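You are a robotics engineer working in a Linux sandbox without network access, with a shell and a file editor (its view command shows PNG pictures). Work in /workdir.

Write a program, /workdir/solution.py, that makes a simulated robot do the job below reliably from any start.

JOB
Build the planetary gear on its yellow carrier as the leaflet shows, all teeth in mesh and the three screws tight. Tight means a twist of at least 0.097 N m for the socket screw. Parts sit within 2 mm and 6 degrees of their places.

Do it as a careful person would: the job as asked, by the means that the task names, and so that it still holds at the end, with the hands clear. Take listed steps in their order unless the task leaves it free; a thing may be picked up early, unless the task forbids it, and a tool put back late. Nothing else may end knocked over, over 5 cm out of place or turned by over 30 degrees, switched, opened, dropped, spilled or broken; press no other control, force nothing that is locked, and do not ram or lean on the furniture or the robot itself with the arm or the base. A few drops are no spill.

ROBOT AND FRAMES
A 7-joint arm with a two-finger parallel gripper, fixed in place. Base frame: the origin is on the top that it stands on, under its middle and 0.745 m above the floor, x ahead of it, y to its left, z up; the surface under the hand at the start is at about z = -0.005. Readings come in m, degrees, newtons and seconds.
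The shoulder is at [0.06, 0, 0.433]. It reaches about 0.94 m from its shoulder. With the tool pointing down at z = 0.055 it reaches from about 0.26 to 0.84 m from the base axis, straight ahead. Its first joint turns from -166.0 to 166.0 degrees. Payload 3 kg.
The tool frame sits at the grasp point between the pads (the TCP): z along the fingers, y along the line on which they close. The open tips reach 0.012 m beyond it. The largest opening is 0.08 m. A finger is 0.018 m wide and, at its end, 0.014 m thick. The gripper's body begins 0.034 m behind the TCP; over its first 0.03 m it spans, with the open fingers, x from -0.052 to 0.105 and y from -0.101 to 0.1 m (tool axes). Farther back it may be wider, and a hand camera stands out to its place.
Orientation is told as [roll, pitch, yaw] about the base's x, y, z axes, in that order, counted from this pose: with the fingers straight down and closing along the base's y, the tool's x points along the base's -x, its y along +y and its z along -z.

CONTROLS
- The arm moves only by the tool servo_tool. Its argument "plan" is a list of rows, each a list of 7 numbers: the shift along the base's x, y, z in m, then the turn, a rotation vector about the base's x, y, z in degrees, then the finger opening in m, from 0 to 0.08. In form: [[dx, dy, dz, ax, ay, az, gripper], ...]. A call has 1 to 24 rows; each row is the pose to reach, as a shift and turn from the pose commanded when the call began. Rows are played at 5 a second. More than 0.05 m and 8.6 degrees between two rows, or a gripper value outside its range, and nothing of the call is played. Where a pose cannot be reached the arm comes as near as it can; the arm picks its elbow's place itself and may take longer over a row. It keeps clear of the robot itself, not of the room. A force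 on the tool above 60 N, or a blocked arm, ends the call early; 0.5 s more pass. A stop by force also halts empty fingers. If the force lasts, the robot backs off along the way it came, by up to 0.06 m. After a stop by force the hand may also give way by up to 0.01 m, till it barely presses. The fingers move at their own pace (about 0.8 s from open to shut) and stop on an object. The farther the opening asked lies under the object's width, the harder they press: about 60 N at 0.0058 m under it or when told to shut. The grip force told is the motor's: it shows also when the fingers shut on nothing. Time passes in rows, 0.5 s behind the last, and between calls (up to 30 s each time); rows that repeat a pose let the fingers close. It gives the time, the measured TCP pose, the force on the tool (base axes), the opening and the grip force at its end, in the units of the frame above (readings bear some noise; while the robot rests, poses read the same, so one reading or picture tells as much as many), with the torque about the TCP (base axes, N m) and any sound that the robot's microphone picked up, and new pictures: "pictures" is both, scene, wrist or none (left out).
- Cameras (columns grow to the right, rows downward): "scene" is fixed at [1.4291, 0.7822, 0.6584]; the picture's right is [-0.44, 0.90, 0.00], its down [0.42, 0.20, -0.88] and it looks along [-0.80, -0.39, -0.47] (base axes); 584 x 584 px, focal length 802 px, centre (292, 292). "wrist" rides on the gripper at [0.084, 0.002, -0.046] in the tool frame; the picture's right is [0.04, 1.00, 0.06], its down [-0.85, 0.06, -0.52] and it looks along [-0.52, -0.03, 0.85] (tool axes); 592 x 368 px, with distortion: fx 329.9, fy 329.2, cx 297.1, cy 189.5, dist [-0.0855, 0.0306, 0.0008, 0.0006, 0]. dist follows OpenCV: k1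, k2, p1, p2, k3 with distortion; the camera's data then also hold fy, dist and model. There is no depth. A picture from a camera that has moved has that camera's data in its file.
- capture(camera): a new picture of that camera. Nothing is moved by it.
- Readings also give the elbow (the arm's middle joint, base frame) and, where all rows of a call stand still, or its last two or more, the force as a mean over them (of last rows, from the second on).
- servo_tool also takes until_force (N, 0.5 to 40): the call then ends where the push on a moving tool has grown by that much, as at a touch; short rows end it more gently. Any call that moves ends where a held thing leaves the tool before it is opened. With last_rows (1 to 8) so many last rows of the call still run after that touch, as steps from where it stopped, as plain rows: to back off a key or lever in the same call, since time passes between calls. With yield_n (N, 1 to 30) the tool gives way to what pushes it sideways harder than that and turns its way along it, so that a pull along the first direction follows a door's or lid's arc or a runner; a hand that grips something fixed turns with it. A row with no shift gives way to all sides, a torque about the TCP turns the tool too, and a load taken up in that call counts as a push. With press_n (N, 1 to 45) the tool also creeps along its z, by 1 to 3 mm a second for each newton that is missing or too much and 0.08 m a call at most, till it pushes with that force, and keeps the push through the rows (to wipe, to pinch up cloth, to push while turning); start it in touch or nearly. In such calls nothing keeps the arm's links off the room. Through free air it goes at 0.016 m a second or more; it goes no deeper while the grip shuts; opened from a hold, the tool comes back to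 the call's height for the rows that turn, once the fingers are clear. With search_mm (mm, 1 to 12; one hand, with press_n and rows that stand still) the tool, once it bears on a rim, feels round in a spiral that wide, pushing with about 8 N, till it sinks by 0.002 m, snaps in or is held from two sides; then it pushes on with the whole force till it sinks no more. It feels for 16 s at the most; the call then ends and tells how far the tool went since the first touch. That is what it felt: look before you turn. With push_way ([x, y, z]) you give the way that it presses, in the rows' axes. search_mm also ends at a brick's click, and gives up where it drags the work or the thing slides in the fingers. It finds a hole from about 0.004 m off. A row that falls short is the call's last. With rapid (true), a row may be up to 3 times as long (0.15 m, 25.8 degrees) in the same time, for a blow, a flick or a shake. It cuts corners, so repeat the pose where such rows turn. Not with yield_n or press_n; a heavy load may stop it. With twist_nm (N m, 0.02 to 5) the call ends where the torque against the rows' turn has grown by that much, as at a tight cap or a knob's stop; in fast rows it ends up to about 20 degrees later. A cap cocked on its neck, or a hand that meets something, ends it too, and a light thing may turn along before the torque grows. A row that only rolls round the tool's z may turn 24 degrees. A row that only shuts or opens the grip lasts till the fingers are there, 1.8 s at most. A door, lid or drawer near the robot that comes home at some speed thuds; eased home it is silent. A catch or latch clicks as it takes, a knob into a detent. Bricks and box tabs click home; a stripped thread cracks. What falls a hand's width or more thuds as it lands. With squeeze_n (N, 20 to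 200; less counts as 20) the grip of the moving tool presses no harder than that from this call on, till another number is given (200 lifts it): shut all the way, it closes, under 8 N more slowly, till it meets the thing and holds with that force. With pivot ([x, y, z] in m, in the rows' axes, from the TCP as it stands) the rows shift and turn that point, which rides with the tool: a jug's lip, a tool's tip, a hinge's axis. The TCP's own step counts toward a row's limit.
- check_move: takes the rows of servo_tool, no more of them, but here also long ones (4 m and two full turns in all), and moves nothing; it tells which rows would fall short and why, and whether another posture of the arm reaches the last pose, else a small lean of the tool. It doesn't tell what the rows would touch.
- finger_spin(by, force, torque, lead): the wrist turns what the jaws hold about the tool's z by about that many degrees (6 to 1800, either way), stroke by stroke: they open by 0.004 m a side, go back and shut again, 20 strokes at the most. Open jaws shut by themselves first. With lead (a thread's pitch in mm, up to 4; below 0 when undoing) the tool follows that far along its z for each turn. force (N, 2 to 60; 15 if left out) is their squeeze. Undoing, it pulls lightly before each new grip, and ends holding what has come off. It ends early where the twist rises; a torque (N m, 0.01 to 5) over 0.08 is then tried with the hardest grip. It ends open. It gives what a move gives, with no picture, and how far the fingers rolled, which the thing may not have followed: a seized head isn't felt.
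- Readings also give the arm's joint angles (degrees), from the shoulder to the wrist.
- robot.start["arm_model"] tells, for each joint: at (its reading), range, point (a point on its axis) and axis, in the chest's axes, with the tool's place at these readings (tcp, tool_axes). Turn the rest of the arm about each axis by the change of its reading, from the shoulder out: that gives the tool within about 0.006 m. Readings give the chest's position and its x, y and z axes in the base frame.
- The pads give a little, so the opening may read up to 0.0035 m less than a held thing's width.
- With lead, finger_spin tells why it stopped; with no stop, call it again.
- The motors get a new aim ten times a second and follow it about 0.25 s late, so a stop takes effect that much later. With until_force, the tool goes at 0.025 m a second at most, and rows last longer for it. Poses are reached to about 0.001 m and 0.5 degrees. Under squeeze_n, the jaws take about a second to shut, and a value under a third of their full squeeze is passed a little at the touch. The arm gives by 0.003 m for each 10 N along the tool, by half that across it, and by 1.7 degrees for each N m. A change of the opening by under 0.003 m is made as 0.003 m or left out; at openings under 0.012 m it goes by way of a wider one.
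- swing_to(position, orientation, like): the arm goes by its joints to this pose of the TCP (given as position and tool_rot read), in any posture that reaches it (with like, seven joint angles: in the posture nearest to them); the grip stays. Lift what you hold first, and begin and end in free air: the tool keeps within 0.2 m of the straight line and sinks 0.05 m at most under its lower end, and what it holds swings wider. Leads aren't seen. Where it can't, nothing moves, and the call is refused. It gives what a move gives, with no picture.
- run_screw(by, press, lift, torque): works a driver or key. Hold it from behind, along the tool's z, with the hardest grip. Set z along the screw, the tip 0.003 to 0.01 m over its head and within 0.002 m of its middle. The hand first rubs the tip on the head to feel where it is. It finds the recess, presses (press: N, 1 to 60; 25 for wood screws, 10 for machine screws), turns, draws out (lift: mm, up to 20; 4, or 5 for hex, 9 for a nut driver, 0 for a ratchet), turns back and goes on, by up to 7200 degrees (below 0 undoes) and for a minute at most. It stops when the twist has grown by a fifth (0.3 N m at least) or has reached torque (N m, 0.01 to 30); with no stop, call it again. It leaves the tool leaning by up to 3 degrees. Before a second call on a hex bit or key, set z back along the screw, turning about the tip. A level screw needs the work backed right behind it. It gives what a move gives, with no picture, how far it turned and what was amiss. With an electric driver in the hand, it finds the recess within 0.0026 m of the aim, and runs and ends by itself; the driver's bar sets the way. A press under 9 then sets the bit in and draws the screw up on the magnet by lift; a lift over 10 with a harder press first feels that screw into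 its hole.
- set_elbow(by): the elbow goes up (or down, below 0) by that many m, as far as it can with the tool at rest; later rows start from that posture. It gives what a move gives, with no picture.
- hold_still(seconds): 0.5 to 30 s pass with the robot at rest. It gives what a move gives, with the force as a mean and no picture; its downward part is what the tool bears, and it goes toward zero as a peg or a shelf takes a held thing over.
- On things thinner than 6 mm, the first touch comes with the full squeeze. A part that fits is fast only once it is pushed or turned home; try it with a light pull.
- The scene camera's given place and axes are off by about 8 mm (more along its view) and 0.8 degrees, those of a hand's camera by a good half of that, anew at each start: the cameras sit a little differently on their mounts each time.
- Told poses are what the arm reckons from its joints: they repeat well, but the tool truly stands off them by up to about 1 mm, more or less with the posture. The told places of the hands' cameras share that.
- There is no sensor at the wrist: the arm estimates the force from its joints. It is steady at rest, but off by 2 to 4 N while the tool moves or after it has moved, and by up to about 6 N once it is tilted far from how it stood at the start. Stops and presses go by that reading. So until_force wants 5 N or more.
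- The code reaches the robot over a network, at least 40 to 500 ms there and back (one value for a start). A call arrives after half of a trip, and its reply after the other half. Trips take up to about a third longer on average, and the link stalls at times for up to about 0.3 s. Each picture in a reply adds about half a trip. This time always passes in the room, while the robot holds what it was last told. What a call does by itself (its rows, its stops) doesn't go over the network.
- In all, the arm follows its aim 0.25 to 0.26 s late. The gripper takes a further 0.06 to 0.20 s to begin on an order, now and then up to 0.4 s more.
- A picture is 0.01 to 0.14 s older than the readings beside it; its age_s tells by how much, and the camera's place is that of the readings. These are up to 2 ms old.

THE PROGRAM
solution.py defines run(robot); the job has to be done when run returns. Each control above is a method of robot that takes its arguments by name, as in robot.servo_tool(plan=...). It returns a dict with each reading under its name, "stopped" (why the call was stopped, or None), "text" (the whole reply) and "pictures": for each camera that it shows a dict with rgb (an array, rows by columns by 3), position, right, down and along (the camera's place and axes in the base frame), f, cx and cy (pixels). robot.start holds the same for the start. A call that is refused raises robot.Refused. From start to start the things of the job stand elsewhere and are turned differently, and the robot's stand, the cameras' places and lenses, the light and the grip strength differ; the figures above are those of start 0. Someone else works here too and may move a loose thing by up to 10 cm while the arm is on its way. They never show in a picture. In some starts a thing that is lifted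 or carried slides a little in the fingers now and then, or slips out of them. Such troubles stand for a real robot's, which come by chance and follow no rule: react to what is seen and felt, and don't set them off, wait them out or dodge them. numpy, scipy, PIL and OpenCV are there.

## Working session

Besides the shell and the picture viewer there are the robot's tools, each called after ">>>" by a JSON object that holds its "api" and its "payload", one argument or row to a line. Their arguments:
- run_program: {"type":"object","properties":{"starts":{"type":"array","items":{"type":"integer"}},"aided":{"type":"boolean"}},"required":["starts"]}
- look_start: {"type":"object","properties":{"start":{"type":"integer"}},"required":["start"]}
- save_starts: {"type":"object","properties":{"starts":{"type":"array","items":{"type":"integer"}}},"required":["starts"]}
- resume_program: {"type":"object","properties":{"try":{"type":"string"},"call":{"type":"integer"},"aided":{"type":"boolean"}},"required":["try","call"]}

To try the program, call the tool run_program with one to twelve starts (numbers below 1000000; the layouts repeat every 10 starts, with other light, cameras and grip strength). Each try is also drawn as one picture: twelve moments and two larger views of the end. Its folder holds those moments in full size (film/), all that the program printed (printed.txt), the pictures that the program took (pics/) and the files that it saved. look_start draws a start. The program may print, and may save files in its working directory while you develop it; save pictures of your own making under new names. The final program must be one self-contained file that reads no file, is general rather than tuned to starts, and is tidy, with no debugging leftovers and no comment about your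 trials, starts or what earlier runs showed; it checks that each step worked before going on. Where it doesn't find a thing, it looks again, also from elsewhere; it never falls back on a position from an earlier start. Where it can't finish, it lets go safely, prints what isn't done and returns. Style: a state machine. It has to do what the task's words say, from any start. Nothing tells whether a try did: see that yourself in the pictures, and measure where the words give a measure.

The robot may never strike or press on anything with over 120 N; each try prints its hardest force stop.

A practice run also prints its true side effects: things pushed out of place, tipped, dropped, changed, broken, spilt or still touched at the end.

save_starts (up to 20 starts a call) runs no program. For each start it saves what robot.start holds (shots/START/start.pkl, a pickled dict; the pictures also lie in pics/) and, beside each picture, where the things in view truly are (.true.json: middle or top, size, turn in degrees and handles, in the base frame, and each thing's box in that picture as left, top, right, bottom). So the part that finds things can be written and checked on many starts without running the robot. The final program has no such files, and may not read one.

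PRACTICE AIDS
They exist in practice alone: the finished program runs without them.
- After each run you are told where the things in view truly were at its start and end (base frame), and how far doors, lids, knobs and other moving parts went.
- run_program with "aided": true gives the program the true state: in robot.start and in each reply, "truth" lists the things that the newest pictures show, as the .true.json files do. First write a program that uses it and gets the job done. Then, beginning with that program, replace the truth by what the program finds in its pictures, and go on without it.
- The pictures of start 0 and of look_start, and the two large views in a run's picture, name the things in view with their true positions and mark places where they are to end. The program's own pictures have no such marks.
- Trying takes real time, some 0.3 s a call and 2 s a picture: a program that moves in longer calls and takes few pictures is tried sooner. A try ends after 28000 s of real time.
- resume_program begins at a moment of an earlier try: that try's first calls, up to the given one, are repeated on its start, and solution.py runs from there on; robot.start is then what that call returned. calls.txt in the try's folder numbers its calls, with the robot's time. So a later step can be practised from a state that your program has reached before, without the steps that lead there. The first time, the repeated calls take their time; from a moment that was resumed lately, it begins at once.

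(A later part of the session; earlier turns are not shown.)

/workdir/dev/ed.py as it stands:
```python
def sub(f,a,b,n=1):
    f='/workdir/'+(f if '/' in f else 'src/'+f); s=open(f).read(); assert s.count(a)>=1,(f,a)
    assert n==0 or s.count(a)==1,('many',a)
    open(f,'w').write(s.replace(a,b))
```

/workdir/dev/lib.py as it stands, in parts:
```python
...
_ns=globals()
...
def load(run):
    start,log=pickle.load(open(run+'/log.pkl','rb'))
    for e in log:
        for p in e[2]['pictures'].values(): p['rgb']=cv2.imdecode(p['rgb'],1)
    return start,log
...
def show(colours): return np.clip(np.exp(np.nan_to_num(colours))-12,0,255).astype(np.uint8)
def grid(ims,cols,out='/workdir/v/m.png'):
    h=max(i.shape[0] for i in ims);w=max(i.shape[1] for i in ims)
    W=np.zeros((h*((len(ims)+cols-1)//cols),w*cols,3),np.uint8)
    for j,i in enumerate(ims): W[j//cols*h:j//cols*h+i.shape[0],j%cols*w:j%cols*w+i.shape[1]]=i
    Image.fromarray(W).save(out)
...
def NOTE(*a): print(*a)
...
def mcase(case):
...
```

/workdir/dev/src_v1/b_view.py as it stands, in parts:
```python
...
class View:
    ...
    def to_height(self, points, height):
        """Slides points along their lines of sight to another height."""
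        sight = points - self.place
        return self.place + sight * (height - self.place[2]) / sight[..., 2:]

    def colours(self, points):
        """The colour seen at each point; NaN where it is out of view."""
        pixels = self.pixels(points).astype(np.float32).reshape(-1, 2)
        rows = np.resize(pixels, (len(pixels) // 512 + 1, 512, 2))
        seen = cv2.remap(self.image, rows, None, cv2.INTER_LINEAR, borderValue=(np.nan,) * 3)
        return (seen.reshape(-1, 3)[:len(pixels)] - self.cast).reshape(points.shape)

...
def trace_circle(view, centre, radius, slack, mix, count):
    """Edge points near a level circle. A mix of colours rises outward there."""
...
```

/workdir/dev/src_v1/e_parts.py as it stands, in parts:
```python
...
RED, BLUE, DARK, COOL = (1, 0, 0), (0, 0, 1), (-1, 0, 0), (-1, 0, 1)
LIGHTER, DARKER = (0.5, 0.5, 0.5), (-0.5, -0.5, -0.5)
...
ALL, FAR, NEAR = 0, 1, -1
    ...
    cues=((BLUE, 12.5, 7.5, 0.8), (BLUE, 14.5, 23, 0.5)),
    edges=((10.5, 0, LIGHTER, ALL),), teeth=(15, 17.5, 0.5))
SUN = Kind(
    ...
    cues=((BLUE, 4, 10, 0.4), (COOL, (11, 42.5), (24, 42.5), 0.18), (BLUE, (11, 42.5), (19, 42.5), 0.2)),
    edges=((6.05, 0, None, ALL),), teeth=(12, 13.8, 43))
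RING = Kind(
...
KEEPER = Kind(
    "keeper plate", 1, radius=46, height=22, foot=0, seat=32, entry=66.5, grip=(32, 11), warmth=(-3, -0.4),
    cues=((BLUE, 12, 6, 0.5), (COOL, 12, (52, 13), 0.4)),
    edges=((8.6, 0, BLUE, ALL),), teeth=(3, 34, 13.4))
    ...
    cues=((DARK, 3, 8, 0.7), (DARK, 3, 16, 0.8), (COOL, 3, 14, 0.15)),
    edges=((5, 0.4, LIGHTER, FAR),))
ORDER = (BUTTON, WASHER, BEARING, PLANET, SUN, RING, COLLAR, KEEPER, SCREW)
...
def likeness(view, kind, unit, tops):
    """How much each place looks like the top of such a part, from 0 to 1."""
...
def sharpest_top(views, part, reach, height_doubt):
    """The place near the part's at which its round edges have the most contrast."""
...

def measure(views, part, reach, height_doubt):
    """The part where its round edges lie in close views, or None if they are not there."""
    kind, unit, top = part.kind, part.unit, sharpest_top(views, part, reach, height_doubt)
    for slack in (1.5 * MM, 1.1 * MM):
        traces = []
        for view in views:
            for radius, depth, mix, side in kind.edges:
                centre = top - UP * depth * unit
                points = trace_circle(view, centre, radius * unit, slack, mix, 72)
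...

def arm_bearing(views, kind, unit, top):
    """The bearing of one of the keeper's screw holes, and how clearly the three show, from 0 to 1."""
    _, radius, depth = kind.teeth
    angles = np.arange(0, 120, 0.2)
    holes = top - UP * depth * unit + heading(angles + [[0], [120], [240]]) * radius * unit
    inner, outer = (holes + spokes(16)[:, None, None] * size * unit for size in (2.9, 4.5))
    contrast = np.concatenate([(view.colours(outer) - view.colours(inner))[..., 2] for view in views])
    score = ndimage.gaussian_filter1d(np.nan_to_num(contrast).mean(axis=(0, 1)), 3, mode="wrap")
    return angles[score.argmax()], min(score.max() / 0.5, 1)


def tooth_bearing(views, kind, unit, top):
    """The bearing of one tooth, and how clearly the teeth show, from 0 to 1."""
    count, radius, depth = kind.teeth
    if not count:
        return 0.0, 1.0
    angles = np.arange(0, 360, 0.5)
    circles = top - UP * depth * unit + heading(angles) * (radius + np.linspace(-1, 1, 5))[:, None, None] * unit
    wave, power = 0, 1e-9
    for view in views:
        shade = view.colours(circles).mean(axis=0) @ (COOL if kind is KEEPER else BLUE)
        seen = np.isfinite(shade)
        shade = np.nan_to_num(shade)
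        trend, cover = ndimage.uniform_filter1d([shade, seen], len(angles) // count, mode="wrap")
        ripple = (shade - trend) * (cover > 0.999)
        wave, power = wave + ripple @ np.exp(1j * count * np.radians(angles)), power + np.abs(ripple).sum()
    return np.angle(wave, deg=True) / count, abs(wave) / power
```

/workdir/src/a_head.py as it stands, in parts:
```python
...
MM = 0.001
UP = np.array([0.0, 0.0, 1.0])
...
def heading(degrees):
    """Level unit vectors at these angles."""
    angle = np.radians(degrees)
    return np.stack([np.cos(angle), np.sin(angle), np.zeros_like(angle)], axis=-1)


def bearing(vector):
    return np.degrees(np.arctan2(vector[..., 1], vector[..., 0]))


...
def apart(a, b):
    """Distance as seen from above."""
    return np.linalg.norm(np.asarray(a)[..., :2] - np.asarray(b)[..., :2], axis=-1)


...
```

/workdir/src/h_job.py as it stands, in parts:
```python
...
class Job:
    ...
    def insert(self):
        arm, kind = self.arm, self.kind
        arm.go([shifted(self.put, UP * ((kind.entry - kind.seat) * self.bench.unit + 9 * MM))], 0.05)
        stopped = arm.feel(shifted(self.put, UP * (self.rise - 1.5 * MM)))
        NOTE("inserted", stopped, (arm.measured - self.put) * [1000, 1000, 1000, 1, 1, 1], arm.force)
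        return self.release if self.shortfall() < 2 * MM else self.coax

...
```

```bash
cd /workdir && cp -r src dev/src_v2 && cat dev/ed.py && python3 - <<'E'
import sys; sys.path.insert(0,'dev')
from ed import sub
f='src/e_parts.py'
sub(f,'''    edges=((10.5, 0, LIGHTER, ALL),), teeth=(15, 17.5, 0.5))''','''    edges=((10.5, 0, LIGHTER, ALL), (9.4, 1.2, LIGHTER, ALL)), teeth=(15, 17.5, 0.5))''')
sub(f,'''    edges=((6.05, 0, None, ALL),), teeth=(12, 13.8, 43))''','''    edges=((6.05, 0, None, ALL), (8, 2, None, ALL)), teeth=(12, 13.8, 43))''')
sub(f,'''    edges=((5, 0.4, LIGHTER, FAR),))''','''    edges=((5, 0.4, LIGHTER, FAR), (5, 5.9, LIGHTER, NEAR)))''')
s=open(f).read()
a=s.index('def measure('); b=s.index('def arm_bearing')
s=s[:a]+'''def fit_edges(views, part, top, slack, height_doubt):
    """The top that suits the edge points near a guess, and the least share of a circle that agrees in a view."""
    traces = []
    for view in views:
        for radius, depth, mix, side in part.kind.edges:
            centre = top - UP * depth * part.unit
            points = trace_circle(view, centre, radius * part.unit, slack, mix, 72)
            away = np.cos(np.radians(bearing(points - centre) - bearing(points - view.place)))
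            traces.append((view, points[side * away >= 0], radius * part.unit, depth * part.unit))

    def misses(values):
        return [apart(view.to_height(points, values[2] - depth), values) - radius - values[3]
                for view, points, radius, depth in traces]

    def robust_misses(values):
        off = np.concatenate(misses(values)) / (0.2 * MM)
        doubts = [2 * (values[2] - part.top[2]) / height_doubt, values[3] / (0.04 * MM)]
        return np.append(np.sign(off) * np.sqrt(np.log1p(off ** 2)), doubts)

    fit = least_squares(robust_misses, np.append(top, 0), x_scale=MM)
    hits = np.reshape([(np.abs(miss) < 0.35 * MM).sum() for miss in misses(fit.x)], (len(views), -1))
    NOTE("  fit", hits.tolist(), round(fit.x[3] / MM, 2)) if slack < 1.2 * MM else None
    return fit.x[:3], hits.sum(axis=1).min() / 72


def measure(views, part, reach, height_doubt):
    """The part where its round edges lie in close views, or None if it is not there."""
    kind, unit, top = part.kind, part.unit, sharpest_top(views, part, reach, height_doubt)
    for slack in (1.5 * MM, 1.1 * MM):
        top, support = fit_edges(views, part, top, slack, height_doubt)
    alike = max(likeness(view, kind, unit, top[None])[0] for view in views)
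    turn, clarity = (arm_bearing if kind is KEEPER else tooth_bearing)(views, kind, unit, top)
    NOTE("measure", kind.name, top, "moved", (top - part.top) / MM, "alike", round(alike, 2), "support", round(support, 2), round(turn, 1), round(clarity, 2))
    if support < 0.35 or alike < 0.2 or clarity < 0.3 or abs(top[2] - part.top[2]) > 2.5 * height_doubt:
        return None
    return replace(part, top=top, turn=turn)


'''+s[b:]
s=s.replace("@ (COOL if kind is KEEPER else BLUE)","@ BLUE")
open(f,'w').write(s)
E
cat > dev/m5.py <<'E'
from lib import *
import lib
S=pickle.load(open('mset.pkl','rb')); rows={}
notes=[]; lib._ns['NOTE']=lambda *a: notes.append(a)
for key,case in S.items():
    if len(sys.argv)>1 and sys.argv[1] not in case[1][0][1]['part'][0] or len(sys.argv)>2 and not key[0].startswith(sys.argv[2]): continue
    views,part=mcase(case); notes.clear(); f=measure(views,part,7*MM,2*MM); n=notes[1]
    rows.setdefault(part.kind.name,[]).append(f"{key[0][9:]}/{key[1]} z{n[4][2]:.1f} b{notes[0][2]} a{n[6]:.1f} s{n[8]:.1f}"+('' if f else ' FAIL'))
for k,v in rows.items(): print(k,' | '.join(v))
E
cd dev && python3 m5.py
```

```text
def sub(f,a,b,n=1):
    f='/workdir/'+(f if '/' in f else 'src/'+f); s=open(f).read(); assert s.count(a)>=1,(f,a)
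    assert n==0 or s.count(a)==1,('many',a)
    open(f,'w').write(s.replace(a,b))
thrust button 21/84 z-1.5 b0.15 a1.0 s1.0 | 22/87 z0.4 b0.06 a1.0 s0.9 | 23/81 z-0.0 b0.1 a1.0 s0.9 | 24/78 z-0.7 b0.08 a1.0 s0.9 | 25/84 z0.4 b0.03 a1.0 s0.9 | 26/78 z0.3 b0.06 a1.0 s0.9 | 27/78 z0.3 b0.06 a1.0 s0.7 | 28/75 z0.0 b0.09 a1.0 s0.9 | 29/78 z-0.0 b0.08 a1.0 s1.0
thrust washer 21/108 z0.5 b0.01 a1.0 s1.3 | 21/132 z-0.1 b0.02 a1.0 s0.9 | 21/156 z-0.3 b0.03 a0.8 s1.0 | 22/111 z1.1 b-0.06 a0.9 s1.1 | 22/135 z0.4 b0.03 a0.7 s1.1 | 22/159 z-0.8 b0.0 a0.5 s0.8 | 23/105 z1.3 b0.02 a0.8 s0.9 | 23/129 z1.3 b0.01 a1.0 s1.0 | 23/153 z0.5 b0.0 a1.0 s0.7 | 24/102 z-0.9 b-0.08 a1.0 s1.2 | 24/126 z-0.4 b-0.07 a1.0 s1.3 | 24/150 z-0.6 b-0.05 a1.0 s1.5 | 25/108 z-0.4 b-0.0 a0.6 s1.0 | 25/132 z-0.1 b0.04 a0.4 s0.9 | 25/157 z-1.6 b-0.07 a0.8 s1.1 | 26/102 z0.2 b0.01 a0.8 s1.0 | 26/126 z0.2 b-0.09 a0.4 s1.0 | 26/151 z0.7 b-0.09 a0.7 s1.1 | 27/102 z-0.7 b-0.15 a1.0 s1.0 | 27/126 z-0.8 b-0.09 a1.0 s1.5 | 27/150 z-0.8 b-0.05 a1.0 s1.6 | 29/102 z2.4 b0.05 a0.5 s1.0 | 29/126 z2.7 b0.07 a0.3 s1.0 | 29/201 z1.8 b0.07 a0.5 s1.0 | 29/226 z5.3 b-0.19 a0.5 s0.8 FAIL | 29/284 z5.9 b-0.25 a0.5 s1.1 FAIL | 29/348 z5.2 b-0.29 a0.6 s1.2 FAIL | 29/406 z6.8 b-0.31 a0.5 s1.0 FAIL | 29/464 z6.3 b-0.23 a0.5 s1.0 FAIL
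needle bearing 21/180 z0.1 b-0.11 a1.0 s0.9 | 21/205 z-0.0 b-0.1 a1.0 s0.8 | 21/230 z0.1 b-0.01 a1.0 s0.6 | 22/184 z-0.7 b-0.17 a1.0 s0.8 | 22/209 z-1.0 b-0.02 a1.0 s0.6 | 22/264 z-1.1 b-0.13 a1.0 s0.9 | 22/288 z0.3 b-0.1 a1.0 s0.7 | 23/177 z0.1 b-0.16 a1.0 s0.7 | 23/202 z0.3 b-0.22 a1.0 s0.9 | 23/226 z0.0 b-0.13 a1.0 s0.6 | 24/174 z-0.6 b-0.12 a1.0 s0.6 | 24/198 z-0.5 b-0.12 a1.0 s0.8 | 24/223 z-1.3 b-0.08 a1.0 s0.8 | 25/181 z-2.0 b-0.18 a1.0 s1.0 | 25/205 z-0.7 b-0.19 a1.0 s1.0 | 25/230 z-2.2 b-0.07 a1.0 s0.8 | 26/176 z-0.3 b-0.15 a1.0 s0.8 | 26/201 z-0.6 b-0.13 a1.0 s0.8 | 26/225 z-1.0 b-0.15 a1.0 s0.9 | 27/174 z0.4 b-0.14 a1.0 s0.7 | 27/198 z-1.3 b-0.16 a1.0 s0.6 | 27/222 z-1.8 b-0.22 a1.0 s0.8
planet gear 21/254 z0.2 b0.03 a1.0 s1.6 | 21/278 z-0.2 b0.04 a1.0 s1.5 | 21/302 z0.1 b0.0 a0.8 s1.0 | 22/312 z-0.4 b-0.0 a1.0 s1.4 | 22/336 z0.3 b-0.05 a1.0 s1.5 | 22/360 z-0.1 b-0.01 a1.0 s1.1 | 23/251 z0.2 b-0.04 a1.0 s1.4 | 23/275 z0.0 b0.03 a1.0 s0.8 | 24/248 z-0.2 b0.02 a1.0 s0.6 | 24/295 z-0.7 b-0.05 a1.0 s1.3 | 24/320 z-0.9 b-0.07 a0.9 s1.4 | 24/344 z-0.5 b-0.07 a0.9 s1.0 | 25/255 z-0.9 b-0.05 a0.7 s1.0 | 25/280 z-0.8 b0.0 a0.8 s1.0 | 25/305 z-0.4 b-0.04 a0.7 s1.2 | 26/249 z0.2 b-0.02 a1.0 s1.3 | 26/273 z-1.0 b0.02 a0.9 s1.1 | 26/297 z-0.1 b-0.03 a1.0 s1.0 | 27/246 z-0.9 b-0.09 a0.9 s1.2 | 27/270 z-0.6 b-0.12 a0.9 s1.1 | 27/294 z-0.4 b-0.11 a0.8 s1.1
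sun gear 21/326 z-1.0 b0.05 a0.9 s1.5 | 22/384 z-0.3 b0.02 a0.7 s1.4 | 24/368 z0.1 b-0.11 a0.3 s1.3 | 24/451 z0.2 b-0.07 a0.5 s1.1 | 24/503 z-0.7 b0.01 a0.4 s1.3 | 24/576 z-0.1 b-0.03 a0.4 s1.6 | 25/329 z-0.5 b0.04 a0.9 s1.4 | 26/321 z-0.6 b-0.01 a0.5 s1.5 | 27/318 z-1.0 b0.05 a0.4 s1.6
ring gear 21/350 z-0.1 b0.03 a0.9 s0.2 FAIL | 22/408 z-0.2 b0.05 a0.8 s0.2 FAIL | 24/600 z-0.2 b0.01 a1.0 s0.8 | 25/353 z0.2 b0.03 a1.0 s0.5 | 26/345 z-0.0 b0.02 a0.9 s0.3 FAIL | 27/342 z-0.9 b0.12 a1.0 s0.7
spacer collar 21/391 z0.9 b0.06 a1.0 s0.8 | 21/416 z-0.0 b0.19 a1.0 s0.9 | 22/446 z-0.6 b0.07 a1.0 s0.7 | 22/470 z-0.3 b0.04 a1.0 s0.9 | 22/494 z-0.1 b0.08 a1.0 s0.9 | 24/638 z-0.8 b0.04 a0.8 s0.9 | 24/663 z0.6 b-0.04 a1.0 s0.9 | 24/687 z-0.3 b0.0 a1.0 s0.8 | 25/395 z-1.3 b0.05 a1.0 s0.9 | 25/420 z-0.9 b0.03 a1.0 s0.8 | 26/383 z0.2 b0.06 a1.0 s0.9 | 26/407 z0.6 b0.02 a1.0 s0.9 | 26/431 z0.8 b-0.01 a1.0 s0.9 | 27/383 z-0.6 b0.06 a0.9 s0.8 | 27/407 z-0.0 b0.01 a0.9 s0.9 | 27/431 z-0.5 b0.1 a0.6 s0.9
keeper plate 22/518 z0.5 b-0.1 a1.0 s1.0 | 22/524 z-0.2 b-0.12 a1.0 s1.0 | 24/711 z-0.2 b-0.24 a1.0 s1.0 | 24/717 z-0.4 b-0.22 a1.0 s1.0 | 26/455 z-0.2 b-0.09 a1.0 s1.0 | 27/455 z-0.2 b-0.18 a1.0 s1.0
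socket screw 22/549 z1.1 b-0.04 a1.0 s0.9 | 24/742 z2.2 b0.04 a1.0 s1.0 | 26/479 z0.2 b-0.07 a0.9 s0.8 | 27/485 z0.0 b-0.09 a0.9 s0.8 | 27/899 z-2.1 b-0.04 a0.8 s0.3 FAIL
```

```bash
cd /workdir/dev && cat > m6.py <<'E'
from lib import *
import lib
S=pickle.load(open('mset.pkl','rb')); ims=[]
notes=[]; lib._ns['NOTE']=lambda *a: notes.append(a)
for key,case in S.items():
    if sys.argv[1] not in case[1][0][1]['part'][0] or len(sys.argv)>2 and not key[0].startswith(sys.argv[2]): continue
    views,part=mcase(case); notes.clear(); f=measure(views,part,7*MM,2*MM); top=notes[1][2]
    print(key,notes[0][1:])
    for v in views:
        R=part.kind.edges[0][0]
        pts=top+heading(np.arange(0,360,.75)+bearing(top-v.place))[None]*(R+np.linspace(5,-5,51))[:,None,None]*part.unit
        im=np.clip(show(v.colours(pts))*1.8,0,255).astype(np.uint8); im[25,::10]=(255,0,0); im[-1]=0; ims.append(im)
grid(ims,2)
E
python3 m6.py ring
```

```text
('016_start21', 180) ([[72], [62]], -0.11)
('016_start21', 205) ([[57], [68]], -0.1)
('016_start21', 230) ([[46], [53]], -0.01)
('016_start21', 350) ([[16], [64]], 0.03)
('016_start22', 184) ([[58], [72]], -0.17)
('016_start22', 209) ([[40], [54]], -0.02)
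('016_start22', 264) ([[68], [68]], -0.13)
('016_start22', 288) ([[51], [54]], -0.1)
('016_start22', 408) ([[18], [42]], 0.05)
('016_start23', 177) ([[56], [47]], -0.16)
('016_start23', 202) ([[64], [70]], -0.22)
('016_start23', 226) ([[43], [49]], -0.13)
('016_start24', 174) ([[44], [48]], -0.12)
('016_start24', 198) ([[58], [56]], -0.12)
('016_start24', 223) ([[57], [57]], -0.08)
('016_start24', 600) ([[58], [67]], 0.01)
('016_start25', 181) ([[70], [72]], -0.18)
('016_start25', 205) ([[70], [72]], -0.19)
('016_start25', 230) ([[58], [54]], -0.07)
('016_start25', 353) ([[34], [66]], 0.03)
('016_start26', 176) ([[61], [63]], -0.15)
('016_start26', 201) ([[61], [59]], -0.13)
('016_start26', 225) ([[65], [71]], -0.15)
('016_start26', 345) ([[22], [58]], 0.02)
('016_start27', 174) ([[49], [66]], -0.14)
('016_start27', 198) ([[52], [45]], -0.16)
('016_start27', 222) ([[58], [59]], -0.22)
('016_start27', 342) ([[51], [47]], 0.12)
```

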